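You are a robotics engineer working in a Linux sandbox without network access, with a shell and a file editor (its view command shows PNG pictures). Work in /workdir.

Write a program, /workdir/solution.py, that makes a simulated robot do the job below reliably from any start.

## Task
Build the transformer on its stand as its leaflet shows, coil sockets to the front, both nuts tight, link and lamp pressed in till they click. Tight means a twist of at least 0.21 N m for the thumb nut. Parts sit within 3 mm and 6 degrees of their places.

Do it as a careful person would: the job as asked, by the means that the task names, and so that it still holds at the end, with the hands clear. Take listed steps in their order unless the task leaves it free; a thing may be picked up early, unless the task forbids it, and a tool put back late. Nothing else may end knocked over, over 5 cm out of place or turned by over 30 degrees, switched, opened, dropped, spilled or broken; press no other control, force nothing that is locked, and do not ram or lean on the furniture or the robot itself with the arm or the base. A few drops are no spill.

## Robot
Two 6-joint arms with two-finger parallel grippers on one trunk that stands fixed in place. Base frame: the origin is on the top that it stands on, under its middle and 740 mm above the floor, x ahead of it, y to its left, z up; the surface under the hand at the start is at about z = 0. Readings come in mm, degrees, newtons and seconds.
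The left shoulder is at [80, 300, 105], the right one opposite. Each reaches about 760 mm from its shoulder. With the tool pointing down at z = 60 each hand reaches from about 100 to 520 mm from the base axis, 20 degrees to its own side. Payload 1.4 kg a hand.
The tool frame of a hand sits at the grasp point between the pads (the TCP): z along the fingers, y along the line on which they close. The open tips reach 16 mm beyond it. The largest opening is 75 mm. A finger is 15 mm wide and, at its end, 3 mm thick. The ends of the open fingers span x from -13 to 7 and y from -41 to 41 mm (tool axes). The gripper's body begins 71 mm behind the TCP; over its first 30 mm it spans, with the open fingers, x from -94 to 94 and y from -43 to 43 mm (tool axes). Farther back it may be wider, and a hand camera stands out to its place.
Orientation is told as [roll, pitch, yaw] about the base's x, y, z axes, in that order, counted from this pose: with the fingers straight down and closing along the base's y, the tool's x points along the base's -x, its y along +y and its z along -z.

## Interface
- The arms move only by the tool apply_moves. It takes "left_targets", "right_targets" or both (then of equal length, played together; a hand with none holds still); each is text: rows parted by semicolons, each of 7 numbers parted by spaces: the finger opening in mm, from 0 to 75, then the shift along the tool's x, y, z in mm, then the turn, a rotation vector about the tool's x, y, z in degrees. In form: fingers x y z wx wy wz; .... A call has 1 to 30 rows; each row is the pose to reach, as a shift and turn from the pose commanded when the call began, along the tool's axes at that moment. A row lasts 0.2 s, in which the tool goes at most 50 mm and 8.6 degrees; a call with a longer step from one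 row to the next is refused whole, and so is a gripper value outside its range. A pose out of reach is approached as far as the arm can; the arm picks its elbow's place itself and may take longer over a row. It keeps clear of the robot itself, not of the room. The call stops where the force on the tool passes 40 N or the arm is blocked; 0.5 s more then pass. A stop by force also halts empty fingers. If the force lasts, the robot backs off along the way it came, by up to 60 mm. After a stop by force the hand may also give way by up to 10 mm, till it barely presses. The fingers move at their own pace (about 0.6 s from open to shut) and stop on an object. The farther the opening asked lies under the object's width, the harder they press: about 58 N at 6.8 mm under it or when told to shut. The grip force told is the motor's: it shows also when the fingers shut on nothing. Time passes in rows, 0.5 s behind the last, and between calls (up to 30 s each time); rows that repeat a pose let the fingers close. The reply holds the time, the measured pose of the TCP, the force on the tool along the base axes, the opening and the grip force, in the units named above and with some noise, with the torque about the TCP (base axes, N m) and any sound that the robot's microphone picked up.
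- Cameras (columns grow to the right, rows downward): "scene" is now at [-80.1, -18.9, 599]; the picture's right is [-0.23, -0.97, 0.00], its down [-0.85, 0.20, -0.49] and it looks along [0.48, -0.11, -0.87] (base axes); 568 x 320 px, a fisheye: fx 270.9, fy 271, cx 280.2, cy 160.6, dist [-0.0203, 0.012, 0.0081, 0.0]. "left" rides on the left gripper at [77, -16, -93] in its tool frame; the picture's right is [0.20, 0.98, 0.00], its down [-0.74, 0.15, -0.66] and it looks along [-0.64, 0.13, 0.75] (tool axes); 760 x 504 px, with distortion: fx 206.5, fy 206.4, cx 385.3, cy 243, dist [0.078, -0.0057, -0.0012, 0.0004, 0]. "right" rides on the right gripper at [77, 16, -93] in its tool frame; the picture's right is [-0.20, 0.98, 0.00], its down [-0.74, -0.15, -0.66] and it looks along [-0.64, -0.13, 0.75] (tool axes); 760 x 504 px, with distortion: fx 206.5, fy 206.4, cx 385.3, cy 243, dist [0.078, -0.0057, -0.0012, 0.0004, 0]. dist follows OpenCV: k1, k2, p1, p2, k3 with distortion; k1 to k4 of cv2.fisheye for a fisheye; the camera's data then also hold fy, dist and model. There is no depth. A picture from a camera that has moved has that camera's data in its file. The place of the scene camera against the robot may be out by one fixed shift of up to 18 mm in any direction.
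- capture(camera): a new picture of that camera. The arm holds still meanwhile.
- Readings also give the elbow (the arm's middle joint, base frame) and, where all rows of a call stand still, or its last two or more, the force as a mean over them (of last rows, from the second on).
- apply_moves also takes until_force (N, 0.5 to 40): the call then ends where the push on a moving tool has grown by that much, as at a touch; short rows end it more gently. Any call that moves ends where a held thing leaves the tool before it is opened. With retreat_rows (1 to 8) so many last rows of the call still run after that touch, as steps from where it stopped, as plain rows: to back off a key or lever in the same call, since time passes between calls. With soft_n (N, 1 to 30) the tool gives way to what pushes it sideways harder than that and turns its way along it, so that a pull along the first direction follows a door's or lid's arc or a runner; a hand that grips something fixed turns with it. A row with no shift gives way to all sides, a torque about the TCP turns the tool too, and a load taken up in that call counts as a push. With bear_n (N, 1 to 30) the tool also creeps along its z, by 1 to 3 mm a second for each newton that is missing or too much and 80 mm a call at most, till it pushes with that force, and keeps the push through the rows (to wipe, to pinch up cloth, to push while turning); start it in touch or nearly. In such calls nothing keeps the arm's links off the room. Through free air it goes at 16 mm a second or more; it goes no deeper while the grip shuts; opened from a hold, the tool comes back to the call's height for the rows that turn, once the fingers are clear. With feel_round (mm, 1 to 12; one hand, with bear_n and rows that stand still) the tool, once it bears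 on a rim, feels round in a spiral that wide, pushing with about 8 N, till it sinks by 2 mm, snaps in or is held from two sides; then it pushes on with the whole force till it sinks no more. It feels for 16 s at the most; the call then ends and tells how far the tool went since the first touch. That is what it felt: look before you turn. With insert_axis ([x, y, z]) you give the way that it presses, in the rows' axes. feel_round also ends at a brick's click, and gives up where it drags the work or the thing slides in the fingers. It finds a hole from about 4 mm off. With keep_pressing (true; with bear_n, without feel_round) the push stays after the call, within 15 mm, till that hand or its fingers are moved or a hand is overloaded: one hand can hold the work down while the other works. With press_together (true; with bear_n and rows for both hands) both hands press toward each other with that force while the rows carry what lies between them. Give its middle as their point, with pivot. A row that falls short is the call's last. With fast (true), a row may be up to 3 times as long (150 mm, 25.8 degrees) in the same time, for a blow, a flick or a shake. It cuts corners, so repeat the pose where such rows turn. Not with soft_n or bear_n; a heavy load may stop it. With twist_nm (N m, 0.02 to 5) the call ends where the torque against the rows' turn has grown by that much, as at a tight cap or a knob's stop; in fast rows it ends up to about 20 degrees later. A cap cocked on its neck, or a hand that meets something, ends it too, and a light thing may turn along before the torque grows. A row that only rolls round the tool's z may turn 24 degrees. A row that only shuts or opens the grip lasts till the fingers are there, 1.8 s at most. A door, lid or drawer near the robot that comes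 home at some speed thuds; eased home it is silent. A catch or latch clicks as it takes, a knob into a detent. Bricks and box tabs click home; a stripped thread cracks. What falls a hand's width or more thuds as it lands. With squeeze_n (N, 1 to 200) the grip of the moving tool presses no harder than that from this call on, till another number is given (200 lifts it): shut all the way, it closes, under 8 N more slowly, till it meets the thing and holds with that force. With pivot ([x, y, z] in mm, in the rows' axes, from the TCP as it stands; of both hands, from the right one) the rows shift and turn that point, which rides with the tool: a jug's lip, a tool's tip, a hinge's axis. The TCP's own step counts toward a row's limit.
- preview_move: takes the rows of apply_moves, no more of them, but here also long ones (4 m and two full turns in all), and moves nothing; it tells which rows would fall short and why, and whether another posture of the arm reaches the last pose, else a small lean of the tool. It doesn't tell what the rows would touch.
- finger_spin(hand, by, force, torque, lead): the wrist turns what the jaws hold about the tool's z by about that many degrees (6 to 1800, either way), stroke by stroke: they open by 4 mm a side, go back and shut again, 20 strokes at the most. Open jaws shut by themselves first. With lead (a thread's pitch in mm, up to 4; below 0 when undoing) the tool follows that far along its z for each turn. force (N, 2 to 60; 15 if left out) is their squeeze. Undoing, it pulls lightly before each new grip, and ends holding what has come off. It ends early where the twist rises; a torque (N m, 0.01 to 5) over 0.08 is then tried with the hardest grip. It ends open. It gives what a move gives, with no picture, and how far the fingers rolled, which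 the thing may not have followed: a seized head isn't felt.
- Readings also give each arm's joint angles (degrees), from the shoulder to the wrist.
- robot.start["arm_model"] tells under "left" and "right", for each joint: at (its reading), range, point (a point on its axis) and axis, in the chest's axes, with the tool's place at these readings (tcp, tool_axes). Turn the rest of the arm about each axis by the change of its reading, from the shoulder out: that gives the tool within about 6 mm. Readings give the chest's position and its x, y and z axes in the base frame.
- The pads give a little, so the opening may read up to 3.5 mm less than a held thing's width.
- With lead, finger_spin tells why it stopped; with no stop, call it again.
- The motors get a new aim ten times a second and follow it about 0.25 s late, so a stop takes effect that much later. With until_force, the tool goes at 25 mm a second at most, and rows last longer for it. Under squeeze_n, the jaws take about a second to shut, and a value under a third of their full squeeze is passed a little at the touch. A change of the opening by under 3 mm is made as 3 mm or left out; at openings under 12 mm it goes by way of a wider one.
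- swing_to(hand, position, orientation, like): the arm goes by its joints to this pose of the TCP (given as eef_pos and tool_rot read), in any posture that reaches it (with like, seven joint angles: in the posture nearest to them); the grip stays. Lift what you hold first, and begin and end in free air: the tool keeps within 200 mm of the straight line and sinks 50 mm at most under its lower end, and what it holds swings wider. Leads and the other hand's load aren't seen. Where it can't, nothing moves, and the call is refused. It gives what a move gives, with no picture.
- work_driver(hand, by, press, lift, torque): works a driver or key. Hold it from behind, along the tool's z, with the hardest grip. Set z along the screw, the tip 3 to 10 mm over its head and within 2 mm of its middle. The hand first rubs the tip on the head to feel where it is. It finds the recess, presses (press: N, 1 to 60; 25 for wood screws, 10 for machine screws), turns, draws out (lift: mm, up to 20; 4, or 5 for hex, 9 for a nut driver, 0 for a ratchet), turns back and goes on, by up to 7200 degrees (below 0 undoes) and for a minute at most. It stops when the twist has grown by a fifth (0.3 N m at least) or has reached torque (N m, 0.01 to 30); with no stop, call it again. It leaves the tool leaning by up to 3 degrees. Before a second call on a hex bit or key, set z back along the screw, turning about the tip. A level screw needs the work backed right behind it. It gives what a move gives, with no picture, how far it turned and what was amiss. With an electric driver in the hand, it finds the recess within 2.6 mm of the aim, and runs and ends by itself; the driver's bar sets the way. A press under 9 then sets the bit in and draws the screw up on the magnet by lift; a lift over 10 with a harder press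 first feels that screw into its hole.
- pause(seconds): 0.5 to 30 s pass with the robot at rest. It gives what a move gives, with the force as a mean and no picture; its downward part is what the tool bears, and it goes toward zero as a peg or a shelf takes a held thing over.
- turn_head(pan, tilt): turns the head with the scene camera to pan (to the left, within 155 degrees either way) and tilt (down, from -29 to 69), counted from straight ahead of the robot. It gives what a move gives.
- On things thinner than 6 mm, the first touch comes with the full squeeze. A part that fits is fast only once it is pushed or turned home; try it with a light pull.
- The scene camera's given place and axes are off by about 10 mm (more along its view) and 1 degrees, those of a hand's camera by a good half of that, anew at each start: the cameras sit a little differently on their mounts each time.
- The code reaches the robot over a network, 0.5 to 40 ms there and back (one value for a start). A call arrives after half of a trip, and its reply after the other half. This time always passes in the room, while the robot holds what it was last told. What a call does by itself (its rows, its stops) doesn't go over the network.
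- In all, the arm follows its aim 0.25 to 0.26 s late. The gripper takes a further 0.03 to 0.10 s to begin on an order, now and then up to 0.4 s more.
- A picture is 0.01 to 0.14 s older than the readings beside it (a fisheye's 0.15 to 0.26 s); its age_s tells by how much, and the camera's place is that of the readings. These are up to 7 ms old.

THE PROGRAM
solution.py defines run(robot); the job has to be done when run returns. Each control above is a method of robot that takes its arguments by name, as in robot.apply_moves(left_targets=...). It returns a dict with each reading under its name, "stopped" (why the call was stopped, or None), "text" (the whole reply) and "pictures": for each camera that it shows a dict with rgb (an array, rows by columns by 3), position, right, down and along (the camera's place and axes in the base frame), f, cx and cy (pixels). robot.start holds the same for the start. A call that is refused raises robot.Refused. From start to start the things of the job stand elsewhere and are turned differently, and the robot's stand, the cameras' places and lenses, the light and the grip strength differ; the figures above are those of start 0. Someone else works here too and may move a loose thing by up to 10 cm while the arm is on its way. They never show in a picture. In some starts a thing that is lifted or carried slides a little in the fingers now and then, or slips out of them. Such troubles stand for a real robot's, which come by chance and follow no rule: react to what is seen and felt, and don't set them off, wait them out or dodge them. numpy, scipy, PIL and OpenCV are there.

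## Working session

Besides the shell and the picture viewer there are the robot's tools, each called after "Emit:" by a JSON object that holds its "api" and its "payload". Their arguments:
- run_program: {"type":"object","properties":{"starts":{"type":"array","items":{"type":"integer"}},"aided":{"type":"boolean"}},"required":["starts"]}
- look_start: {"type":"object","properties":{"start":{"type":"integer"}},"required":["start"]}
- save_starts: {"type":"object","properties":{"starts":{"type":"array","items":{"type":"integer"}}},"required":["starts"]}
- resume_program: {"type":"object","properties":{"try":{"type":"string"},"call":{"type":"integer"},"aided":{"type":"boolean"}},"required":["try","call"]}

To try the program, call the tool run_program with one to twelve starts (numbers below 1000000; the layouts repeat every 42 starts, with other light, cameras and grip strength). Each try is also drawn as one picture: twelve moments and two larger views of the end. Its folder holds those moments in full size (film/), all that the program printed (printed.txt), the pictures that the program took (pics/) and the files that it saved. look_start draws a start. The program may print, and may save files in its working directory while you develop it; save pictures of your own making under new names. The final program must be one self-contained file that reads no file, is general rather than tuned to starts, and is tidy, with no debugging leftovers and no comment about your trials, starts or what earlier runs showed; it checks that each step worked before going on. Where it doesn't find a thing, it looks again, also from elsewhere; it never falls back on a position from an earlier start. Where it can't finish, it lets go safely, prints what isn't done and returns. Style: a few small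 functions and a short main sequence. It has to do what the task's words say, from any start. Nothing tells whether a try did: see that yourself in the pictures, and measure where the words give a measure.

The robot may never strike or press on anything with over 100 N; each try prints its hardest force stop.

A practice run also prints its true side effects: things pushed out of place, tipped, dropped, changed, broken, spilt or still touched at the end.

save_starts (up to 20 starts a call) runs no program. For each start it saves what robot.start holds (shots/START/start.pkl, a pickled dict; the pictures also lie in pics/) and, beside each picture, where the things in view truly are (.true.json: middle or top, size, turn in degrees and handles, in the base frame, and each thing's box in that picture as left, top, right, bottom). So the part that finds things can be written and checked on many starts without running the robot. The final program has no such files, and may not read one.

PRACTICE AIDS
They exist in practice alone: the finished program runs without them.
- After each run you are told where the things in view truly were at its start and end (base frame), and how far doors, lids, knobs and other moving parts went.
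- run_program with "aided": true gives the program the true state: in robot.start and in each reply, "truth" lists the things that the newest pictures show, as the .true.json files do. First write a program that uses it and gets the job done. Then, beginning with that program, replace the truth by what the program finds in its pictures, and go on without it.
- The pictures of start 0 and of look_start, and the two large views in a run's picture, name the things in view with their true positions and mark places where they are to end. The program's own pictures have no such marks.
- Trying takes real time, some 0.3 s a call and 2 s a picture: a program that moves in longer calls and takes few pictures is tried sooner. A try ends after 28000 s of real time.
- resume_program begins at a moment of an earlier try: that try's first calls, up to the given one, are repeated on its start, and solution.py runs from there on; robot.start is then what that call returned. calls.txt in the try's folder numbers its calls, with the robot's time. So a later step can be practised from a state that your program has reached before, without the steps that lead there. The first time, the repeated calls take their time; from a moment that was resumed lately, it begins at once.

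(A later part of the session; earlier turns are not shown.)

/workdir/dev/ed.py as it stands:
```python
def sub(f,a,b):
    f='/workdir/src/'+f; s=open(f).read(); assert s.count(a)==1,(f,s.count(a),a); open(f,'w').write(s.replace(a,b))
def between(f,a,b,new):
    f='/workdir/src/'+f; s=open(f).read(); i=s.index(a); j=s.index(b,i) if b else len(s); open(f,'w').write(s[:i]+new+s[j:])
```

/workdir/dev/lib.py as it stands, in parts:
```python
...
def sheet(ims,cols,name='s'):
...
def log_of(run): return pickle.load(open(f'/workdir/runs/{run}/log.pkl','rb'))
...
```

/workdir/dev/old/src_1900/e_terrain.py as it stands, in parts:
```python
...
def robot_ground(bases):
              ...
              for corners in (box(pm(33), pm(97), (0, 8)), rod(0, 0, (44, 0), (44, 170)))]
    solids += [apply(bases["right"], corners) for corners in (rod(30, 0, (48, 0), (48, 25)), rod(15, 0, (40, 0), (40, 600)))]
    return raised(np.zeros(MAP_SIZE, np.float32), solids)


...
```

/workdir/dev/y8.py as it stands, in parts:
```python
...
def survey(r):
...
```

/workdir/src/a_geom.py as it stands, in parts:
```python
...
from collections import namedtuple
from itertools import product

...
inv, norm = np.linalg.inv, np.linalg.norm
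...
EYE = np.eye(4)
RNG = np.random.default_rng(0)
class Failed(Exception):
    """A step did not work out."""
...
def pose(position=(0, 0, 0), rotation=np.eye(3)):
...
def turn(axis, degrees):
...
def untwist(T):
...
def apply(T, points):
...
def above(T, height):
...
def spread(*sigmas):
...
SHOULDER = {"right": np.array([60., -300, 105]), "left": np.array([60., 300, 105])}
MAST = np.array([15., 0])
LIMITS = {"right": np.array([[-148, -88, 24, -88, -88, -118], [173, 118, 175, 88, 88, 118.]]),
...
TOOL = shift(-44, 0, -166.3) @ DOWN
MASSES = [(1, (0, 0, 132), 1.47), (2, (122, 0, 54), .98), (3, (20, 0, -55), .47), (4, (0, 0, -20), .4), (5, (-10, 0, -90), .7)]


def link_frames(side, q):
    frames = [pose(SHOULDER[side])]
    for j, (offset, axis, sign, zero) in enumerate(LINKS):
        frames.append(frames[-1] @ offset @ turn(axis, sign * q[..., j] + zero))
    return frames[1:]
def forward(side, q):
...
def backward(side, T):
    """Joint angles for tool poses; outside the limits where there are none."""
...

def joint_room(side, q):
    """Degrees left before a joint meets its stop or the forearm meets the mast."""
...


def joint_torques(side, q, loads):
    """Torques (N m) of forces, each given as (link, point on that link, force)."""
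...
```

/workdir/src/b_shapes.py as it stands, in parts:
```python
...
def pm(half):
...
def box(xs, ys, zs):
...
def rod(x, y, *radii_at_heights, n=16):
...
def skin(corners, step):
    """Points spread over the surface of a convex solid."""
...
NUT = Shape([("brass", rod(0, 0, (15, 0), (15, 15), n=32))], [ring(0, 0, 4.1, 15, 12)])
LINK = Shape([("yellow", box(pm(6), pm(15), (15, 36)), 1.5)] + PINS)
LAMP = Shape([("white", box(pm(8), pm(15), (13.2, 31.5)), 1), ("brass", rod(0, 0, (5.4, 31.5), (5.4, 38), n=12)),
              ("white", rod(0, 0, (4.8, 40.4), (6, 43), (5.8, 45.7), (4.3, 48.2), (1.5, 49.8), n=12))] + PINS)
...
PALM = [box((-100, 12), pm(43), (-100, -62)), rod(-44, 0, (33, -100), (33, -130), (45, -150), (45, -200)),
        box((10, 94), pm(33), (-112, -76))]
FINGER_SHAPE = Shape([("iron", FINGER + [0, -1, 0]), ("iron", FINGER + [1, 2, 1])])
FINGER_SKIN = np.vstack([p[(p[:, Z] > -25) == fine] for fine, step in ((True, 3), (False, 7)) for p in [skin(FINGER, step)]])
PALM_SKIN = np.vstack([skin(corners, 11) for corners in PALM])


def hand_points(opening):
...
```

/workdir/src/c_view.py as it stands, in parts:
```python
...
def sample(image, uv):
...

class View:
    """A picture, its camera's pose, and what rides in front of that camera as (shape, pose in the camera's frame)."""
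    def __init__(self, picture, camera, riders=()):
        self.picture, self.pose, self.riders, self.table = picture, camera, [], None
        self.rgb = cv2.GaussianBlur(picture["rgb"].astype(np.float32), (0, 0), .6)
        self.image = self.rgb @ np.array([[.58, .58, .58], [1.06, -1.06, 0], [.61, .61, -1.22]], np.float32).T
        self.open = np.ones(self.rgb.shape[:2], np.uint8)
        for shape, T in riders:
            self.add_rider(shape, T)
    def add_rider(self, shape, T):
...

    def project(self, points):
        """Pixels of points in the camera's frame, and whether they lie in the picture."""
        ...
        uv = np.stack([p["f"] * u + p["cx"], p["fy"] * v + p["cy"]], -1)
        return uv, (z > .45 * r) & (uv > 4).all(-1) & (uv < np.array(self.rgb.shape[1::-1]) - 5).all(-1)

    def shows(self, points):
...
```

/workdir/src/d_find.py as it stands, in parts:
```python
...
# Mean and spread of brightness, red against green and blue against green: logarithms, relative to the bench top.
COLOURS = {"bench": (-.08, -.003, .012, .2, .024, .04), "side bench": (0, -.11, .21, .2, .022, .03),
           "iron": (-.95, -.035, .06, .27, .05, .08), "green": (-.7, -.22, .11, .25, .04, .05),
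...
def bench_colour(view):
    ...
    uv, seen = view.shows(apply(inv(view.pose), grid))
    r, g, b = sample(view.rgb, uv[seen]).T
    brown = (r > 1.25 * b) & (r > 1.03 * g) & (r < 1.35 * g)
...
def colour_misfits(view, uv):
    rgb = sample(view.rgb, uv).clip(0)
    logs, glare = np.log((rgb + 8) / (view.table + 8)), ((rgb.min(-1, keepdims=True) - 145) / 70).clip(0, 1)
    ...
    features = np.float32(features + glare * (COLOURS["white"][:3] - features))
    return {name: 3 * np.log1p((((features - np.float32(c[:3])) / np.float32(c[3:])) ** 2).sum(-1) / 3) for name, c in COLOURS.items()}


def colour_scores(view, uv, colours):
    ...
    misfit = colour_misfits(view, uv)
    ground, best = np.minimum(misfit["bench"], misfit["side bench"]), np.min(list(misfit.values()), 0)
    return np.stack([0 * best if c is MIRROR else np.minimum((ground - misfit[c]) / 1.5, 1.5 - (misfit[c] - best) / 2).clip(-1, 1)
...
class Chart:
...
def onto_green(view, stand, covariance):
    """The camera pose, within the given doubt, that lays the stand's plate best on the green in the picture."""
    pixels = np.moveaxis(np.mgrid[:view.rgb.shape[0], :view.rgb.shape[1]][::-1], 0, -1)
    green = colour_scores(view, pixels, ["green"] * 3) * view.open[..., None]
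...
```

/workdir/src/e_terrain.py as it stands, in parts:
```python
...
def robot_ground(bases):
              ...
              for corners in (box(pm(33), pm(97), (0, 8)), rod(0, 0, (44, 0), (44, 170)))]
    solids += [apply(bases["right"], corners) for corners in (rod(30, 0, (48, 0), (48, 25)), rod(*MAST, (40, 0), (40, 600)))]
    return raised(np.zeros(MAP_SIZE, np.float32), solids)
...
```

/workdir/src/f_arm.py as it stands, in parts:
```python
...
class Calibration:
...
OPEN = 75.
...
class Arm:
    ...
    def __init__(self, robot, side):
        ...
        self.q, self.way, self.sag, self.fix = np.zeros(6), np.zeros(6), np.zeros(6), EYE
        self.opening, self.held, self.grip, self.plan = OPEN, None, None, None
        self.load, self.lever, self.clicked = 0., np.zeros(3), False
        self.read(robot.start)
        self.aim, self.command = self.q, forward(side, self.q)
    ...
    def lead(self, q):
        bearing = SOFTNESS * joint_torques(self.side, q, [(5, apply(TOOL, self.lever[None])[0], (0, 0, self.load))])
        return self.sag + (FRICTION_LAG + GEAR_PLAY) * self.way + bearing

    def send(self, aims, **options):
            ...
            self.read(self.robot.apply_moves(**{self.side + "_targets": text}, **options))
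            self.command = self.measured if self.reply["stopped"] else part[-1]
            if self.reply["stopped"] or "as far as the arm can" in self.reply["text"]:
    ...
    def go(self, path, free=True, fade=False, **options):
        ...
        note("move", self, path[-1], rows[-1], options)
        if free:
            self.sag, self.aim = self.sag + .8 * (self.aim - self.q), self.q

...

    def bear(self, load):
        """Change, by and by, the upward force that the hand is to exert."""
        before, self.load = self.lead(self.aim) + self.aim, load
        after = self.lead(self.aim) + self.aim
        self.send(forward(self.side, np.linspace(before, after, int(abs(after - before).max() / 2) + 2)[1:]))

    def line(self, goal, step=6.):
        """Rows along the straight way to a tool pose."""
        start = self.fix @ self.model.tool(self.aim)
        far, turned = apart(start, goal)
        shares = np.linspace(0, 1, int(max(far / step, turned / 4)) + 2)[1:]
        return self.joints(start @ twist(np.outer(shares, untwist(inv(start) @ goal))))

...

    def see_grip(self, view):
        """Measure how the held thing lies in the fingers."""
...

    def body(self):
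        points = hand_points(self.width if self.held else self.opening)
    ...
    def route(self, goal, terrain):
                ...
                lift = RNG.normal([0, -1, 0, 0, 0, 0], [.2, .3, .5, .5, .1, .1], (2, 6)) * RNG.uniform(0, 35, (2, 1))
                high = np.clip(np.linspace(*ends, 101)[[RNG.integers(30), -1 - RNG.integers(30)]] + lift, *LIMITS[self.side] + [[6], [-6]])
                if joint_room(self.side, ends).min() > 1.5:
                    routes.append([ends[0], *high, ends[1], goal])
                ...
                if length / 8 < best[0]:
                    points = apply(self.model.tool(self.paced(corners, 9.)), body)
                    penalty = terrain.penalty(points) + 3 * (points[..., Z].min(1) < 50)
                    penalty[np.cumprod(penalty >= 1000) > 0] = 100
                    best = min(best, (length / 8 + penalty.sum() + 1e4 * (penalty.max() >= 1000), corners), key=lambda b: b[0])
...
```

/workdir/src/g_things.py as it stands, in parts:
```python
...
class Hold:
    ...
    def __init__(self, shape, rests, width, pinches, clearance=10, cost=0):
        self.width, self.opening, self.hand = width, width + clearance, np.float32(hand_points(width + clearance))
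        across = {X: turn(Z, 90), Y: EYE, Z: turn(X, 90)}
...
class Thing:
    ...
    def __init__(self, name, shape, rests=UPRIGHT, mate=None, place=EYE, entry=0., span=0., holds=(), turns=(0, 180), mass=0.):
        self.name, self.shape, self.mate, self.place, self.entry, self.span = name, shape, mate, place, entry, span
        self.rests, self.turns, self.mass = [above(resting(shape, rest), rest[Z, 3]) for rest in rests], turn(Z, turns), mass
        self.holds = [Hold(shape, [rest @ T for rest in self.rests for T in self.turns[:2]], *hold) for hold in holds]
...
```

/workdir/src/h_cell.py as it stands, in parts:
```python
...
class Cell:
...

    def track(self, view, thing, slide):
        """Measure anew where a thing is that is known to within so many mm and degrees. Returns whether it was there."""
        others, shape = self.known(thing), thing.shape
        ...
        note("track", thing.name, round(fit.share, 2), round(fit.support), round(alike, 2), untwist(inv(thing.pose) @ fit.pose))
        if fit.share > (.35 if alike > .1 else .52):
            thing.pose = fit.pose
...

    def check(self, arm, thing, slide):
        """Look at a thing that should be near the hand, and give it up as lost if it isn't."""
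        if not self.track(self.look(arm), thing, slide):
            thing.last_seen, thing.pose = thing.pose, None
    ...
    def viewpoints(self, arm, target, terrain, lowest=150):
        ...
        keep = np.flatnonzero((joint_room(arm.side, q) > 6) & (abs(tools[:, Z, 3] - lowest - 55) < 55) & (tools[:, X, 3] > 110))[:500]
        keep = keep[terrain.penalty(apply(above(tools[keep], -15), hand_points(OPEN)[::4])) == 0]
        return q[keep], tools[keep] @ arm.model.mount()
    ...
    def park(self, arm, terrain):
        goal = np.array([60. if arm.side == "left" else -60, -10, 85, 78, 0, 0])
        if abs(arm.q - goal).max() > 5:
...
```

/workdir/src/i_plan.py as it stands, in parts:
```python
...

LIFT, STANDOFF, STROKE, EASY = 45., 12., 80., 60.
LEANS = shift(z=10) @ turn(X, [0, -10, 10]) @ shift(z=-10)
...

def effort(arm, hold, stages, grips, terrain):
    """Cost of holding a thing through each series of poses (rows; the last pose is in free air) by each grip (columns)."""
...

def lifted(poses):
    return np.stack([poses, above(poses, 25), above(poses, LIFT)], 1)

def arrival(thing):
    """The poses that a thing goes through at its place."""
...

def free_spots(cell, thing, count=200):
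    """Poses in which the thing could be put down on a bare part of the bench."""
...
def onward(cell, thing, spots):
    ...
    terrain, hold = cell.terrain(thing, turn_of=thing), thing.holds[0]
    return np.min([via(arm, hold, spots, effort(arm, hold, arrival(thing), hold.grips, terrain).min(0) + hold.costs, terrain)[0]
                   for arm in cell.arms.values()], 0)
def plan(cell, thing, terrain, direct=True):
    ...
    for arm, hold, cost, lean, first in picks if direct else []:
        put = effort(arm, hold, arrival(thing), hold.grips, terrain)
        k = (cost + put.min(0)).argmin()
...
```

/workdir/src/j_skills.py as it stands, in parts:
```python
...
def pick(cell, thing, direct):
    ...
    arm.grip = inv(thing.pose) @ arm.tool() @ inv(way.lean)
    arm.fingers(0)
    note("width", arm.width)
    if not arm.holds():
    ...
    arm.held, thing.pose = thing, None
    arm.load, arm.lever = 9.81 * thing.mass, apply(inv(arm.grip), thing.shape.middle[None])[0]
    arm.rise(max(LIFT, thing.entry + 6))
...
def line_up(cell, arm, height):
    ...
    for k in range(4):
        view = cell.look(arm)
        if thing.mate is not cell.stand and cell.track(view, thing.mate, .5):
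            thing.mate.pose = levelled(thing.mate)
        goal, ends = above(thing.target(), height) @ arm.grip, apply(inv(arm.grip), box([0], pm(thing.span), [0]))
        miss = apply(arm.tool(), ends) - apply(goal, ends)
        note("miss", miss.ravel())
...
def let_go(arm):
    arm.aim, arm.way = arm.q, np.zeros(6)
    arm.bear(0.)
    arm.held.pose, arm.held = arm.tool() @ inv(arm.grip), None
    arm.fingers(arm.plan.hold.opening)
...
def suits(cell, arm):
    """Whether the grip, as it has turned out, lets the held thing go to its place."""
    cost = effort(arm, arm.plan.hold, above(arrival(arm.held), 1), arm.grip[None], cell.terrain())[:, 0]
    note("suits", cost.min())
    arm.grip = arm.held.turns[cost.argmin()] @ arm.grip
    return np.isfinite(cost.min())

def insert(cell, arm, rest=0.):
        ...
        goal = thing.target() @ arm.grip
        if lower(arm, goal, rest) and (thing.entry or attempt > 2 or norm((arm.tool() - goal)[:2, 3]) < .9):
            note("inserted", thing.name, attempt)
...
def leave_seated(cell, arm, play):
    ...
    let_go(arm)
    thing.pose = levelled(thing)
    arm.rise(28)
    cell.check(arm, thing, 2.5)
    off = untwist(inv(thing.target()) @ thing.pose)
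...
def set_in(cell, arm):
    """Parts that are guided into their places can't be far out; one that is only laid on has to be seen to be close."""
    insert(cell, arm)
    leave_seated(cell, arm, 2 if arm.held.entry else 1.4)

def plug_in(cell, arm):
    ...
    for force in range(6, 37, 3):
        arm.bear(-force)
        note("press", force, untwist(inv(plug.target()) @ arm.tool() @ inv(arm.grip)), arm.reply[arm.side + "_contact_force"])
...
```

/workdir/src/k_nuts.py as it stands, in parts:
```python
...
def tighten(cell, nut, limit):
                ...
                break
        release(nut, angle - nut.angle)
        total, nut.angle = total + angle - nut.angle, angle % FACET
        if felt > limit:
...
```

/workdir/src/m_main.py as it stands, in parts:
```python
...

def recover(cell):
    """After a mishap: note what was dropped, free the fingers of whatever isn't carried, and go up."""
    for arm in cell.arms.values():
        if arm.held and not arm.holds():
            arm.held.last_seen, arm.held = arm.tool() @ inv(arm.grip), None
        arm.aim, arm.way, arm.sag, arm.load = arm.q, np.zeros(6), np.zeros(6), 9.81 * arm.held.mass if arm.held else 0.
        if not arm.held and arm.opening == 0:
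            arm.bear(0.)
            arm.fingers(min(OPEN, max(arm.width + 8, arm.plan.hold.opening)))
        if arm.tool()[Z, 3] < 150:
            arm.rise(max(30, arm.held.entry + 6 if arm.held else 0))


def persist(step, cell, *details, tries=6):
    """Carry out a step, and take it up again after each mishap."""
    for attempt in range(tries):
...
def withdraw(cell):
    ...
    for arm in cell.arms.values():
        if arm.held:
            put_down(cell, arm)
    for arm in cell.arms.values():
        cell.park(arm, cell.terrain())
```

```bash
cd /workdir; cat > /tmp/e1.py <<'E'
exec(open('/workdir/dev/ed.py').read())
# ---- self collision
between('a_geom.py','MAST = np.array','LINKS = ','''MIRRORED = {"right": np.ones(6), "left": np.array([-1, 1, 1, 1, -1, -1])}
LIMITS = np.array([[-148, -88, 24, -88, -88, -118], [173, 118, 175, 88, 88, 118.]])
PARKED = np.array([-60., -10, 85, 78, 0, 0])
''')
sub('a_geom.py','''(5, (-10, 0, -90), .7)]
''','''(5, (-10, 0, -90), .7)]
# For the right arm: balls (centre, radius) round its hand, and capsules (ends, radius) round the trunk and the parked left arm.
HAND_BALLS = np.array([(78, 17, -114, 27), (-44, 0, -140, 34), (-44, 0, -200, 44), (-8, -36, -2, 25), (-8, 36, -2, 25),
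                       *product((-80, -10), (-42, 42), [-64], [30])], float)
TRUNK = [((60, -375, 34), (60, -225, 34), 36), ((60, 225, 34), (60, 375, 34), 36), ((46, 0, 0), (-212, 0, 586), 14),
         ((3, 0, 0), (3, 0, 20), 50), ((70, 317, 105), (70, 317, 106), 43), ((70, 317, 105), (47, 277, 365), 32)]
''')
between('a_geom.py','def joint_room','def joint_torques','''def distance_to_line(points, a, b):
    span = np.subtract(b, a)
    along = np.clip(((points - a) * span).sum(-1) / (span ** 2).sum(-1), 0, 1)
    return norm(points - a - along[..., None] * span, axis=-1)


def joint_room(side, q):
    """About how many degrees are left before a joint meets its stop or the hand meets the robot."""
    q = q * MIRRORED[side]
    frames = link_frames("right", q)
    balls = np.concatenate([apply(frames[5] @ TOOL, HAND_BALLS[:, :3]), apply(frames[4], np.array([[81., 0, 0]]))], -2)
    shoulder, over, elbow = (apply(frames[1], np.array([[0., 0, z]])) for z in (0, 1, 264))
    gaps = [distance_to_line(balls, a, b) - radius for a, b, radius in TRUNK + [(shoulder, over, 43), (shoulder, elbow, 32)]]
    gap = (np.min(gaps, 0) - np.r_[HAND_BALLS[:, 3], 38]).min(-1)
    return np.minimum(np.minimum(q - LIMITS[0], LIMITS[1] - q).min(-1), gap / 2 - 2)


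''')
# ---- shapes
sub('b_shapes.py','box((10, 94), pm(33), (-112, -76))]','box((10, 94), pm(33), (-130, -76))]')
sub('b_shapes.py','''for corners in PALM])
''','''for corners in PALM])
WRIST_SKIN = apply(turn(Y, 90), skin(rod(0, 0, (36, 30), (36, 97), n=12), 16))
''')
open('/workdir/src/b_shapes.py','a').write('''

def with_wrist(points, tools, q):
    """Where points of the tool's frame and those of the wrist's motor are, for tool poses and their joint angles."""
    return np.concatenate([apply(tools, points), apply(tools @ inv(TOOL) @ turn(Z, q[..., 5]), WRIST_SKIN)], -2)
''')
# ---- views: one float image
sub('c_view.py','''class View:''','''OPPONENT = np.array([[.58, .58, .58], [1.06, -1.06, 0], [.61, .61, -1.22]], np.float32).T


class View:''')
between('c_view.py','        self.rgb = cv2.Gauss','        for shape, T in riders','''        self.image = cv2.GaussianBlur(picture["rgb"].astype(np.float32), (0, 0), .6) @ OPPONENT
        self.open = np.ones(self.image.shape[:2], np.uint8)
''')
sub('c_view.py','self.rgb.shape[1::-1]','self.open.shape[::-1]')
sub('c_view.py','''    def project(self, points):''','''    def colours(self, uv):
        return (sample(self.image, uv) @ inv(OPPONENT)).clip(0)

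    def project(self, points):''')
sub('d_find.py','sample(view.rgb, uv[seen]).T','view.colours(uv[seen]).T')
sub('d_find.py','sample(view.rgb, uv).clip(0)','view.colours(uv)')
sub('d_find.py','np.mgrid[:view.rgb.shape[0], :view.rgb.shape[1]][::-1]','np.indices(view.open.shape)[::-1]')
# ---- terrain
sub('e_terrain.py','rod(*MAST, (40, 0), (40, 600))','rod(15, 0, (40, 0), (40, 600))')
# ---- arm
sub('f_arm.py','''        self.opening, self.held, self.grip, self.plan = OPEN, None, None, None
        self.load, self.lever, self.clicked = 0., np.zeros(3), False
''','''        self.opening, self.held, self.grip, self.grip_doubt, self.plan = OPEN, None, None, None, None
        self.load, self.lever, self.clicked, self.troubles = np.zeros(3), np.zeros(3), False, []
''')
sub('f_arm.py','''        bearing = SOFTNESS * joint_torques(self.side, q, [(5, apply(TOOL, self.lever[None])[0], (0, 0, self.load))])
        return self.sag + (FRICTION_LAG + GEAR_PLAY) * self.way + bearing
''','''        return self.sag + (FRICTION_LAG + GEAR_PLAY) * self.way + self.give(q, self.load, self.lever)

    def give(self, q, force, point=np.zeros(3)):
        """How far the command must lie beyond the joints for the hand to exert a force at that point of the tool."""
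        return SOFTNESS * joint_torques(self.side, q, [(5, apply(TOOL, point[None])[0], force)])
''')
between('f_arm.py','''            self.command = self.measured if self.reply''','    def go(','''            self.command, stopped = part[-1], self.reply["stopped"]
            if stopped or "as far as the arm can" in self.reply["text"]:
                self.start_over(known=bool(stopped))
                raise Failed(f"the {self.side} arm was stopped: {stopped or 'out of reach'}")

    def start_over(self, known):
        """Take up the command where the hand is. If the robot's own command isn't known, give it a new one."""
        self.command = self.measured
        for height in () if known else (0, 10, 25, 50):
            with suppress(self.robot.Refused):
                place = np.add(self.reply[self.side + "_eef_pos"], (0, 0, height)).tolist()
                self.read(self.robot.swing_to(hand=self.side, position=place, orientation=list(self.reply[self.side + "_tool_rot"])))
                self.command = above(self.command, height)
                break
        self.way, self.aim, self.sag = np.zeros(6), self.q, np.zeros(6)

''')
sub('a_geom.py','from itertools','from contextlib import suppress\nfrom itertools')
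sub('f_arm.py','''        if free:
            self.sag''','''        if free and abs(self.aim - self.q).max() > 4:
            self.start_over(known=False)
            raise Failed(f"something is in the {self.side} arm's way")
        if free:
            self.sag''')
between('f_arm.py','    def bear(self','    def line(','''    def bear(self, load):
        """Change, by and by, the force that the hand is to exert."""
        self.load = load
        before, after = backward(self.side, self.command), self.aim + self.lead(self.aim)
        self.send(forward(self.side, np.linspace(before, after, int(abs(after - before).max() / 2) + 2)[1:]))

    def relax(self):
        """Stop pushing, turning and carrying."""
        self.aim, self.way = self.q, np.zeros(6)
        self.bear(np.zeros(3))

''')
between('f_arm.py','    def see_grip','    def body(','''    def see_grip(self, view, others):
        """Measure how the held thing lies in the fingers, where it may have slid down. Returns whether it was made out."""
        tool, group = view.pose @ inv(self.model.mount()), [(self.held.shape, inv(self.grip))]
        sliding = np.outer(*[np.r_[tool[Z, :3] * [1, 0, 1], 0, 0, 0]] * 2)
        doubt = self.grip_doubt + spread(.15, .1, .15, .1, .3, .1) + sliding / 2
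        fit = align(view, group, tool, doubt, others)
        if fit.share < .5:
            wide = doubt + spread(2.5, .5, 2.5, 1.5, 4, 1) + 25 * sliding
            slid = align(view, group, tool, wide, others, 3)
            fit, doubt = (slid, wide) if slid.share > fit.share + .08 else (fit, doubt)
        before = self.grip
        if fit.share > .3:
            self.grip, self.grip_doubt = self.grip @ inv(fit.pose) @ tool, inv(inv(doubt) + fit.information / 10)
        note("grip", round(fit.share, 2), untwist(inv(self.grip) @ before))
        view.add_rider(self.held.shape, inv(view.pose) @ tool @ inv(self.grip))
        return fit.share > .3

''')
sub('f_arm.py','''                high = np.clip(np.linspace(*ends, 101)[[RNG.integers(30), -1 - RNG.integers(30)]] + lift, *LIMITS[self.side] + [[6], [-6]])
''','''                high = np.clip(np.linspace(*ends, 101)[[RNG.integers(30), -1 - RNG.integers(30)]] + lift, *LIMITS + [[6], [-6]])
''')
sub('f_arm.py','''                    points = apply(self.model.tool(self.paced(corners, 9.)), body)
                    penalty = terrain.penalty(points) + 3 * (points[..., Z].min(1) < 50)
''','''                    q = self.paced(corners, 9.)
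                    points, room = with_wrist(body, self.model.tool(q), q), joint_room(self.side, q)
                    penalty = terrain.penalty(points) + 3 * (points[..., Z].min(1) < 50) + 5 * (room < 5) + 1000 * (room < 1)
''')
# ---- cell
sub('h_cell.py','''        if arm.held:
            arm.see_grip(view)
''','''        view.grip_seen = arm.held and arm.see_grip(view, self.known())
''')
sub('h_cell.py','''    def track(self, view, thing, slide):
        """Measure anew where a thing is that is known to within so many mm and degrees. Returns whether it was there."""''','''    def track(self, view, thing, slide, shaded=False):
        """Measure anew where a thing is that is known to within so many mm and degrees. Returns whether it was there."""''')
sub('h_cell.py','(.35 if alike > .1 else .52)','(.35 if alike > .1 or shaded else .52)')
sub('h_cell.py','def check(self, arm, thing, slide):','def check(self, arm, thing, slide, shaded=False):')
sub('h_cell.py','self.track(self.look(arm), thing, slide)','self.track(self.look(arm), thing, slide, shaded)')
sub('h_cell.py','terrain.penalty(apply(above(tools[keep], -15), hand_points(OPEN)[::4]))','terrain.penalty(with_wrist(hand_points(OPEN)[::4], above(tools[keep], -15), q[keep]))')
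sub('h_cell.py','np.array([60. if arm.side == "left" else -60, -10, 85, 78, 0, 0])','PARKED * MIRRORED[arm.side]')
# ---- plan
between('i_plan.py','def effort(','def lifted(','''def push(tools, force):
    """A downward force that leans a little the way the fingers point, which spares the soft wrist."""
    return force * (tools[..., :3, Z] * [.33, .33, 0] - EYE[Z, :3])


def effort(arm, hold, stages, grips, terrain, force=0.):
    """Cost of holding a thing through each series of poses (rows) by each grip (columns).

    At the first pose of a series the thing is pushed down with that force; the last pose is in free air.
    """
    tools = stages[:, None] @ grips[:, None]
    cost, ok = np.full(tools.shape[:2], np.inf), tools[:, :, 0, Z, Z] < -.15
    tools = tools[ok]
    q = arm.model.joints(tools)
    pushing = q[:, :1] + arm.give(q[:, :1], push(tools[:, :1], force))
    room, stretch = joint_room(arm.side, np.concatenate([q, pushing], 1)).min(-1), np.exp((40 - q[:, 0, 2]) / 10)
    own = 10 * (1 + tools[:, 0, Z, Z]) + 25 * np.exp(-room.clip(0) / 8) + stretch * (10 + 40 * (tools[:, 0, Z, 3] > 60))
    own += sum(30 * np.exp(-(abs(q - trouble).max(-1).min(-1) / 12) ** 2) for trouble in arm.troubles)
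    own[room < 2] = np.inf
    for k in np.array_split(np.flatnonzero(room >= 2), 1 + len(q) // 100):
        own[k] += terrain.penalty(with_wrist(hold.hand, tools[k, :-1], q[k, :-1])).max(-1, initial=0)
    cost[ok] = np.where(own < 1000, own, np.inf)
    return cost


''')
between('i_plan.py','def arrival(','def free_spots(','''def arrival(arm, thing, hold, grips, terrain, slack=0.):
    """Cost of putting a thing in its place, for each of its turns (rows) by each grip (columns)."""
    target = above(thing.target(), slack)
    stages = target @ turn(Z, [0, -STROKE / 2, -STROKE] if thing.shape is NUT else [0])
    if thing.shape is NUT:
        stages = np.vstack([stages, above(stages, 9)])
    stages = np.vstack([stages, [above(target, thing.entry + STANDOFF)]]) @ thing.turns[:, None]
    return effort(arm, hold, stages, grips, terrain, PLUG_FORCE if thing.shape in (LINK, LAMP) else 0)


''')
sub('i_plan.py','LIFT, STANDOFF, STROKE, EASY = 45., 12., 80., 60.','LIFT, STANDOFF, STROKE, PLUG_FORCE, EASY = 45., 12., 80., 24., 60.')
sub('i_plan.py','effort(arm, hold, arrival(thing), hold.grips, terrain).min(0) + hold.costs','arrival(arm, thing, hold, hold.grips, terrain).min(0) + hold.costs')
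sub('i_plan.py','put = effort(arm, hold, arrival(thing), hold.grips, terrain)','put = arrival(arm, thing, hold, hold.grips, terrain)')
# ---- skills
sub('j_skills.py','''    arm.fingers(0)
    note("width"''','''    arm.grip_doubt = spread(1.2, .6, 1.2, 1, 2, 1) + spread(0, .1, 0, .6, 0, 0) * untwist(way.lean)[3] ** 2
    arm.fingers(0)
    note("width"''')
sub('j_skills.py','arm.load, arm.lever = 9.81 * thing.mass, apply','arm.load, arm.lever = thing.weight, apply')
sub('g_things.py','''self.rests, self.turns, self.mass = [above(resting(shape, rest), rest[Z, 3]) for rest in rests], turn(Z, turns), mass''','''self.rests, self.turns = [above(resting(shape, rest), rest[Z, 3]) for rest in rests], turn(Z, turns)
        self.weight = np.array([0, 0, 9.81 * mass])''')
sub('j_skills.py','''    arm.aim, arm.way = arm.q, np.zeros(6)
    arm.bear(0.)
    arm.held.pose''','''    arm.relax()
    arm.held.pose''')
sub('j_skills.py','''    cost = effort(arm, arm.plan.hold, above(arrival(arm.held), 1), arm.grip[None], cell.terrain())[:, 0]''','''    cost = arrival(arm, arm.held, arm.plan.hold, arm.grip[None], cell.terrain(), 1)[:, 0]''')
sub('j_skills.py','    return np.isfinite(cost.min())','    return cost.min() < arm.plan.cost + 40')
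sub('j_skills.py','''        view = cell.look(arm)
        if thing.mate''','''        view = cell.look(arm)
        if not view.grip_seen:
            arm.plan = arm.plan._replace(direct=False)
            raise Failed(f"the {thing.name} is not to be seen in the fingers")
        if thing.mate''')
sub('j_skills.py','''    thing.pose = levelled(thing)
    arm.rise(28)
    cell.check(arm, thing, 2.5)''','''    thing.pose = thing.target()
    arm.rise(28)
    cell.check(arm, thing, 2.5, shaded=True)''')
sub('j_skills.py','norm((arm.tool() - goal)[:2, 3]) < .9','norm((arm.tool() - goal)[:2, 3]) < 1.5')
sub('j_skills.py','2 if arm.held.entry else 1.4','2')
sub('j_skills.py','''    """Parts that are guided into their places can't be far out; one that is only laid on has to be seen to be close."""
''','')
sub('j_skills.py','arm.bear(-force)','arm.bear(push(arm.tool(), force))')
sub('k_nuts.py','''        release(nut, angle - nut.angle)
''','''        nut.arm.relax()
        release(nut, angle - nut.angle)
''')
between('m_main.py','def recover','def persist','''def recover(cell):
    """After a mishap: note what was dropped and where it happened, free the fingers of whatever isn't carried, and go up."""
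    for arm in cell.arms.values():
        if arm.held and not arm.holds():
            arm.held.last_seen, arm.held = arm.tool() @ inv(arm.grip), None
        if arm.opening == 0 and not arm.held:
            arm.relax()
            arm.fingers(min(OPEN, max(arm.width + 8, arm.plan.hold.opening)))
        arm.aim, arm.way, arm.sag, arm.load = arm.q, np.zeros(6), np.zeros(6), arm.held.weight if arm.held else np.zeros(3)
        if arm.tool()[Z, 3] < 170:
            arm.troubles.append(arm.q)
            arm.rise(max(30, arm.held.entry + 6 if arm.held else 0))


''')
E
python /tmp/e1.py; grep -n "MAST\|\.mass\|LIMITS\|\.rgb" src/*.py
```

```text
src/a_geom.py:82:LIMITS = np.array([[-148, -88, 24, -88, -88, -118], [173, 118, 175, 88, 88, 118.]])
src/a_geom.py:135:    return np.minimum(np.minimum(q - LIMITS[0], LIMITS[1] - q).min(-1), gap / 2 - 2)
src/f_arm.py:259:                high = np.clip(np.linspace(*ends, 101)[[RNG.integers(30), -1 - RNG.integers(30)]] + lift, *LIMITS + [[6], [-6]])
```

```bash
cd /workdir; export OMP_NUM_THREADS=1 OPENBLAS_NUM_THREADS=1; cat > /tmp/e2.py <<'E'
exec(open('/workdir/dev/ed.py').read())
between('f_arm.py','''            self.command, stopped = part[-1]''','    def go(','''            self.command, stopped = self.measured if self.reply["stopped"] else part[-1], self.reply["stopped"]
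            if not stopped and "as far as the arm can" in self.reply["text"]:
                self.start_over("out of reach")
            if stopped:
                raise Failed(f"the {self.side} arm was stopped: {stopped}")

    def start_over(self, trouble):
        """Give the robot a new command where the hand is, since it is not known how much of the last one it took."""
        for height in (0, 10, 25, 50):
            with suppress(self.robot.Refused):
                goal = above(self.measured, height)
                self.read(self.robot.swing_to(hand=self.side, position=goal[:3, 3].tolist(), orientation=list(self.reply[self.side + "_tool_rot"])))
                self.command = self.measured if self.reply["stopped"] else goal
                break
        raise Failed(f"the {self.side} arm's move is {trouble}")

''')
sub('f_arm.py','''            self.start_over(known=False)
            raise Failed(f"something is in the {self.side} arm's way")
''','''            self.start_over("blocked")
''')
sub('b_shapes.py','''    return np.concatenate([apply(tools, points), apply(tools @ inv(TOOL) @ turn(Z, q[..., 5]), WRIST_SKIN)], -2)''',
'''    wrists = tools @ inv(TOOL) @ turn(Z, q[..., 5])
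    return np.concatenate([apply(np.float32(tools), np.float32(points)), apply(np.float32(wrists), np.float32(WRIST_SKIN))], -2)''')
sub('g_things.py','np.float32(hand_points(width + clearance))','hand_points(width + clearance)')
E
python /tmp/e2.py; cat > dev/z14.py <<'E'
exec(open('/workdir/dev/lib.py').read())
for s in (9,5,0,40,3,7,18):
    L=log_of(f'020_start{s}')+[('x',)]; e=[];prev=None; n=0
    for i,l in enumerate(L):
        if l[0]=='mishap' and 'reach' in l[1]: break
        if l[0]=='move' and (l[2]!=l[3]).any() and L[i+1][0] in('look','settle','move'): e.append((abs(l[2]-l[4]).max(),i,L[i+1][0]))
    print(s,np.percentile([x[0] for x in e],[50,90,99]),[(round(float(a),1),b,c) for a,b,c in sorted(e)[-5:]])
E
python dev/z14.py; grep -n -B3 -A3 "^grip 0\.[12]" runs/020_*/notes.txt | cut -c6-130 | head -120
```

```text
9 [0.35 0.74 1.64] [(1.5, 1143, 'look'), (1.5, 990, 'look'), (1.7, 687, 'move'), (1.7, 471, 'look'), (1.7, 1062, 'look')]
5 [0.3  0.57 0.79] [(0.7, 238, 'move'), (0.8, 106, 'look'), (0.8, 441, 'move'), (0.9, 1274, 'look'), (1.0, 1278, 'look')]
0 [0.3  0.57 1.04] [(0.9, 78, 'move'), (1.0, 1467, 'look'), (1.1, 246, 'move'), (1.3, 415, 'move'), (1.3, 1410, 'move')]
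40 [0.34 0.62 0.86] [(0.8, 329, 'move'), (0.8, 71, 'move'), (0.8, 58, 'move'), (0.9, 604, 'look'), (1.2, 607, 'move')]
3 [0.38 0.83 1.35] [(1.3, 797, 'move'), (1.4, 1008, 'look'), (1.7, 191, 'move'), (2.0, 117, 'look'), (2.5, 608, 'look')]
7 [0.33 0.57 0.89] [(0.7, 257, 'move'), (0.8, 72, 'look'), (0.9, 550, 'move'), (0.9, 35, 'look'), (0.9, 1044, 'move')]
18 [0.33 0.58 0.94] [(0.9, 24, 'look'), (0.9, 387, 'look'), (0.9, 22, 'look'), (1.0, 370, 'look'), (1.0, 337, 'look')]
020_start0/notes.txt-121-settle 0 [-0.46 -0.46 -0.11]
020_start0/notes.txt-122-settle 1 [-0.19 -0.77  0.26]
020_start0/notes.txt-123-width 48.9
020_start0/notes.txt:124:grip 0.24 [-0. -0.  0.  0.  0. -0.]
020_start0/notes.txt-125-look 31 left 0.62 96 fix [-0.36  0.26  0.12]
020_start0/notes.txt-126-suits 10.451391843073576
020_start0/notes.txt:127:grip 0.22 [-0. -0.  0.  0.  0. -0.]
020_start0/notes.txt-128-look 32 left 0.41 164 fix [0. 0. 0.]
020_start0/notes.txt-129-track core 0.12 8 0.83 [-0.29 -0.01 -0.   -0.   -0.02  0.17]
020_start0/notes.txt-130-miss [-2.46 -0.99 11.97 -2.43 -0.99 11.88]
020_start0/notes.txt-131-settle 0 [-0.19  0.79 -0.47 -0.02  0.79 -0.44]
020_start0/notes.txt:132:grip 0.21 [-0. -0.  0.  0.  0. -0.]
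020_start0/notes.txt-133-look 33 left 0.37 149 fix [0. 0. 0.]
020_start0/notes.txt-134-track core 0.08 4 0.99 [-0.02 -0.   -0.   -0.   -0.    0.02]
020_start0/notes.txt-135-miss [-0.19  0.79 -0.47 -0.02  0.79 -0.44]

020_start0/notes.txt-143-lower 47.1 3 [ 0.42 -1.61 50.72]
020_start0/notes.txt-144-lower 46.2 4 [-1.26 -1.61 50.59]
020_start0/notes.txt-145-lower 45.6 5 [-1.32 -2.83 50.41]
020_start0/notes.txt:146:grip 0.21 [-0. -0.  0.  0.  0. -0.]
020_start0/notes.txt-147-look 34 left 0.42 171 fix [-0.46 -0.51  0.26]
020_start0/notes.txt-148-track core 0.16 8 0.78 [-0.12 -0.01 -0.    0.   -0.03  0.1 ]
020_start0/notes.txt-149-miss [-2.58 -0.73  0.53 -2.58 -0.74  0.62]
020_start0/notes.txt-150-settle 2 [ 1.15 -0.24  1.14  1.15 -0.24  1.09]
020_start0/notes.txt:151:grip 0.22 [-0. -0.  0.  0.  0. -0.]
020_start0/notes.txt-152-look 35 left 0.44 177 fix [0.29 0.01 0.41]
020_start0/notes.txt-153-track core 0.22 11 0.74 [-0.21 -0.01 -0.    0.   -0.06  0.16]
020_start0/notes.txt-154-miss [1.89 0.32 1.27 1.87 0.32 1.24]

020_start0/notes.txt-162-lower 47.3 3 [ 1.12 -1.86 51.4 ]
020_start0/notes.txt-163-lower 46.8 4 [ 0.7  -2.53 51.14]
020_start0/notes.txt-164-lower 46.1 5 [ 2.12 -3.4  51.36]
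020_start0/notes.txt:165:grip 0.27 [-0. -0.  0.  0.  0. -0.]
020_start0/notes.txt-166-look 36 left 0.43 171 fix [-0.79 -0.71  0.26]
020_start0/notes.txt-167-track core 0.29 16 0.8 [-0.28 -0.03 -0.    0.01 -0.1   0.23]
020_start0/notes.txt-168-miss [-0.76 -3.16  1.8  -0.6  -3.16  1.63]
020_start0/notes.txt-169-settle 2 [ 0.3  -0.92  1.83  0.24 -0.92  1.7 ]
020_start0/notes.txt:170:grip 0.21 [-0. -0.  0.  0.  0. -0.]
020_start0/notes.txt-171-look 37 left 0.40 161 fix [-0.79 -0.71  0.26]
020_start0/notes.txt-172-track core 0.11 6 0.98 [-0.02 -0.    0.    0.   -0.01  0.01]
020_start0/notes.txt-173-miss [ 0.3  -0.92  1.83  0.24 -0.92  1.7 ]

020_start0/notes.txt-180-lower 47.3 3 [ 0.93 -2.3  51.34]
020_start0/notes.txt-181-lower 46.8 4 [ 2.1  -3.5  51.65]
020_start0/notes.txt-182-lower 46.3 5 [ 1.32 -3.23 51.46]
020_start0/notes.txt:183:grip 0.21 [-0. -0.  0.  0.  0. -0.]
020_start0/notes.txt-184-look 38 left 0.39 158 fix [-0.79 -0.71  0.26]
020_start0/notes.txt-185-track core 0.16 9 0.87 [-0.22 -0.01 -0.    0.   -0.06  0.17]
020_start0/notes.txt-186-miss [-0.61 -0.46  3.5  -0.64 -0.46  3.41]
020_start0/notes.txt-187-settle 1 [-1.13  0.21 -1.13 -1.19  0.21 -1.12]
020_start0/notes.txt:188:grip 0.28 [-0. -0.  0.  0.  0. -0.]
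020_start0/notes.txt-189-look 39 left 0.43 173 fix [-0.74 -0.58  0.1 ]
020_start0/notes.txt-190-track core 0.31 14 0.73 [-0.29 -0.03 -0.    0.01 -0.09  0.24]
020_start0/notes.txt-191-miss [-1.04  0.34 -1.3  -1.08  0.34 -1.29]

020_start0/notes.txt-199-lower 47.4 3 [ 1.62 -4.27 51.23]
020_start0/notes.txt-200-lower 46.7 4 [ 1.67 -3.78 51.24]
020_start0/notes.txt-201-lower 46.2 5 [ 2.1  -4.78 51.21]
020_start0/notes.txt:202:grip 0.28 [-0. -0.  0.  0.  0. -0.]
020_start0/notes.txt-203-look 40 left 0.41 162 fix [-0.76 -0.59  0.09]
020_start0/notes.txt-204-track core 0.22 12 0.8 [-0.32 -0.02 -0.    0.   -0.07  0.22]
020_start0/notes.txt-205-miss [-0.27 -2.03 -0.23 -0.23 -2.03 -0.3 ]
020_start0/notes.txt-206-settle 0 [1.23 0.11 1.17 1.27 0.11 1.1 ]
020_start0/notes.txt:207:grip 0.25 [-0. -0.  0.  0.  0. -0.]
020_start0/notes.txt-208-look 41 left 0.44 176 fix [-0.09 -0.36  0.21]
020_start0/notes.txt-209-track core 0.17 8 0.87 [-0.12 -0.01 -0.    0.   -0.02  0.09]
020_start0/notes.txt-210-miss [1.9  0.36 1.28 1.87 0.36 1.21]

020_start0/notes.txt-219-lower 45.4 5 [-0.87 -3.61 50.34]
020_start0/notes.txt-220-mishap the red coil does not go into its place
020_start0/notes.txt-221-ck mishap247 247
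020_start0/notes.txt:222:grip 0.22 [-0. -0.  0.  0.  0. -0.]
020_start0/notes.txt-223-look 42 left 0.51 342 fix [0.1  0.59 0.35]
020_start0/notes.txt-224-settle 0 [-0.39 -0.63  1.07]
020_start0/notes.txt-225-lower 9.1 0 [-0.35 -0.63  9.08]

020_start15/notes.txt-239-mishap the left arm was stopped: out of reach
020_start15/notes.txt-240-ck mishap260 260
020_start15/notes.txt-241-suits inf
020_start15/notes.txt:242:grip 0.26 [-0.  0. -0.  0.  0. -0.]
020_start15/notes.txt-243-look 53 left 0.62 360 fix [-0.58 -0.31 -0.26]
020_start15/notes.txt-244-mishap something is in the left hand's way
020_start15/notes.txt-245-ck mishap265 265
020_start15/notes.txt-246-suits inf
020_start15/notes.txt:247:grip 0.29 [-0.  0. -0.  0.  0. -0.]
020_start15/notes.txt-248-look 54 left 0.61 388 fix [1.51 0.87 1.48]
020_start15/notes.txt-249-mishap something is in the left hand's way
020_start15/notes.txt-250-ck mishap270 270
020_start15/notes.txt-251-suits inf
020_start15/notes.txt:252:grip 0.28 [-0.  0. -0.  0.  0. -0.]
020_start15/notes.txt-253-look 55 left 0.44 81 fix [-1.25  1.32 -0.27]
020_start15/notes.txt-254-mishap something is in the left hand's way
020_start15/notes.txt-255-ck mishap276 276

020_start3/notes.txt-44-width 23.2
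020_start3/notes.txt-45-grip 0.32 [ 2.01  0.03  1.34  0.02  0.17 -0.01]
020_start3/notes.txt-46-look 20 right 0.51 261 fix [-0.19  0.05 -0.81]
020_start3/notes.txt:47:grip 0.26 [ 0.  0.  0. -0. -0.  0.]
020_start3/notes.txt-48-look 21 right 0.33 39 fix [0. 0. 0.]
020_start3/notes.txt-49-settle 1 [ 1.02 -0.08  0.03]
020_start3/notes.txt-50-lower 8.0 0 [ 0.99 -0.08  8.02]
```

```bash
cd /workdir; export OMP_NUM_THREADS=1 OPENBLAS_NUM_THREADS=1; for r in runs/*; do [ -f $r/log.pkl ] && echo -n "$(basename $r) "; done; echo; (time python dev/y8.py 020_start{0,3,4,5,7,9} > /tmp/a.txt) 2>&1 | grep real & (python dev/y8.py 020_start{11,15,18,36,40} > /tmp/b.txt); wait; cat /tmp/a.txt /tmp/b.txt
```

```text
006_start24 007_start24 008_start1 008_start11 008_start16 009_start18 009_start21 009_start31 009_start36 009_start5 009_start6 010_start1 010_start3 010_start36 010_start5 012_start3 013_start3 014_start36 015_start36 016_start36 017_start11 017_start36 017_start40 017_start5 017_start7 017_start9 018_start11 018_start36 018_start40 018_start5 018_start7 018_start9 019_start11 020_start0 020_start11 020_start15 020_start18 020_start3 020_start36 020_start4 020_start40 020_start5 020_start7 020_start9 
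real	4m19.310s
020_start0|hold 0.66  |core 0.47  |red  0.68  |blue 0.71  |yoke 0.75  |clam 0.46  |left 0.55  |righ 0.56  |link 0.60  |lamp 0.26  
020_start3|hold 0.50  |core 0.10 BAD637|red  0.59  |blue 0.67  |yoke 0.60  |clam 0.57  |left 0.53  |righ 0.44  |link 0.54  |lamp 0.34  
020_start4|hold 0.44  |core 0.48 BAD3|red  0.66  |blue 0.50  |yoke 0.24 BAD424|clam 0.52  |left 0.64  |righ 0.47  |link 0.74  |lamp 0.13  
020_start5|hold 0.34  |core 0.37  |red  0.72  |blue 0.79  |yoke 0.52  |clam 0.40  |left 0.53  |righ 0.50  |link 0.82  |lamp 0.16  
020_start7|hold 0.58  |core 0.69  |red  0.57  |blue 0.72  |yoke 0.45  |clam 0.39  |left 0.57  |righ 0.65  |link 0.69  |lamp 0.25  
020_start9|hold 0.68  |core 0.53  |red  0.63  |blue 0.61  |yoke 0.44  |clam 0.49  |left 0.52  |righ 0.66  |link 0.69  |lamp 0.23  
020_start11|hold 0.36  |core 0.51  |red  0.66  |blue 0.62  |yoke 0.66  |clam 0.34  |left 0.61  |righ 0.61  |link 0.69  |lamp 0.36  
020_start15|hold 0.46  |core 0.61  |red  0.56  |blue 0.64  |yoke 0.72  |clam 0.55  |left 0.61  |righ 0.57  |link 0.71  |lamp 0.31  
020_start18|hold 0.67  |core 0.50  |red  0.51  |blue 0.67  |yoke 0.04 BAD453|clam 0.62  |left 0.63  |righ 0.35 BAD429|link 0.51  |lamp 0.46  
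020_start36|hold 0.37 ?|core 0.67  |red  0.57  |blue 0.66  |yoke 0.60  |clam 0.62  |left 0.67  |righ 0.53  |link 0.78  |lamp 0.27  
020_start40|hold 0.39  |core 0.43  |red  0.58  |blue 0.59  |yoke 0.50  |clam 0.46  |left 0.54  |righ 0.48  |link 0.77  |lamp 0.38  
```

```bash
cd /workdir; export OMP_NUM_THREADS=1 OPENBLAS_NUM_THREADS=1; cat > /tmp/e3.py <<'E'
exec(open('/workdir/dev/ed.py').read())
sub('d_find.py','"side bench": (0, -.11, .21, .2, .022, .03),','"sheen": (-.35, -.09, .19, .3, .03, .05),')
sub('d_find.py','''    return {name: 3 * np.log1p((((features - np.float32(c[:3])) / np.float32(c[3:])) ** 2).sum(-1) / 3) for name, c in COLOURS.items()}
''','''    misfit = {name: 3 * np.log1p((((features - np.float32(c[:3])) / np.float32(c[3:])) ** 2).sum(-1) / 3) for name, c in COLOURS.items()}
    misfit["iron"] = np.minimum(misfit["iron"], misfit.pop("sheen") + 1)
    return misfit
''')
sub('d_find.py','''ground, best = np.minimum(misfit["bench"], misfit["side bench"]), np.min''','''ground, best = misfit["bench"], np.min''')
E
python /tmp/e3.py;  (time python dev/y8.py 020_start{0,3,4,5,7,9} > /tmp/a.txt) 2>&1 | grep real & (python dev/y8.py 020_start{11,15,18,36,40} > /tmp/b.txt); wait; cat /tmp/a.txt /tmp/b.txt
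```

```text
real	4m7.444s
020_start0|hold 0.66  |core 0.61  |red  0.68  |blue 0.72  |yoke 0.77  |clam 0.54  |left 0.55  |righ 0.56  |link 0.60  |lamp 0.26  
020_start3|hold 0.50  |core 0.06  |red  0.59  |blue 0.66  |yoke 0.03 BAD399|clam 0.57  |left 0.53  |righ 0.44  |link 0.54  |lamp 0.35  
020_start4|hold 0.44  |core 0.49 BAD3|red  0.66  |blue 0.51  |yoke 0.24 BAD5|clam 0.52  |left 0.64  |righ 0.47  |link 0.74  |lamp 0.13  
020_start5|hold 0.34  |core 0.37  |red  0.72  |blue 0.78  |yoke 0.52  |clam 0.40  |left 0.53  |righ 0.50  |link 0.82  |lamp 0.00 ?
020_start7|hold 0.58  |core 0.69  |red  0.57  |blue 0.72  |yoke 0.45  |clam 0.39  |left 0.57  |righ 0.65  |link 0.69  |lamp 0.25  
020_start9|hold 0.68  |core 0.54  |red  0.63  |blue 0.58  |yoke 0.06 BAD719|clam 0.49  |left 0.52  |righ 0.66  |link 0.69  |lamp 0.23  
020_start11|hold 0.36  |core 0.52  |red  0.66  |blue 0.63  |yoke 0.76  |clam 0.53  |left 0.61  |righ 0.61  |link 0.69  |lamp 0.36  
020_start15|hold 0.46  |core 0.63  |red  0.56  |blue 0.63  |yoke 0.73  |clam 0.55  |left 0.61  |righ 0.57  |link 0.71  |lamp 0.35  
020_start18|hold 0.67  |core 0.50  |red  0.51  |blue 0.65  |yoke 0.65  |clam 0.63  |left 0.63  |righ 0.35 BAD429|link 0.51  |lamp 0.48  
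020_start36|hold 0.37 ?|core 0.67  |red  0.57  |blue 0.67  |yoke 0.69  |clam 0.66  |left 0.67  |righ 0.53  |link 0.78  |lamp 0.27  
020_start40|hold 0.39  |core 0.62  |red  0.58  |blue 0.59  |yoke 0.81  |clam 0.49  |left 0.54  |righ 0.48  |link 0.77  |lamp 0.38  
```

```bash
cd /workdir; export OMP_NUM_THREADS=1 OPENBLAS_NUM_THREADS=1; cat > dev/z16.py <<'E'
A=__import__('sys').argv[1:]; __import__('sys').argv[1:]=[]
exec(open('/workdir/dev/y8.py').read())
ims=[]
for r in A:
    c,V,tr=survey(r); c.map_ground(V)
    ch=Chart(MAP_ORIGIN + np.array(MAP_SIZE) / 2, np.array(MAP_SIZE) / 2, 2.5, 1); tot=0;w=1e-12
    for v in V:
        uv,s=v.shows(apply(inv(v.pose),ch.points)); k=(s*v.pose[2,3]/norm(ch.points-v.pose[:3,3],axis=-1)**3)[...,None]**3; tot=tot+k*v.colours(uv); w=w+k
    im=np.uint8((tot/(w*0+w-1e-12+1e-30)).clip(0,255)); g=cv2.resize(c.ground,im.shape[1::-1]); 
    im[cv2.Canny(np.uint8(g>0)*255,50,100)>0]=(255,0,0)
    for k,T in tr: cv2.circle(im,tuple(np.int32((T[1::-1,3]-MAP_ORIGIN[::-1])/2.5).tolist()),3,(0,255,0),-1)
    ims.append(im[::-1,::-1][40:360,60:660])
sheet(ims,2)
E
python dev/z16.py 020_start{9,3,5,4,18,0}
```

```text
(no output)
```

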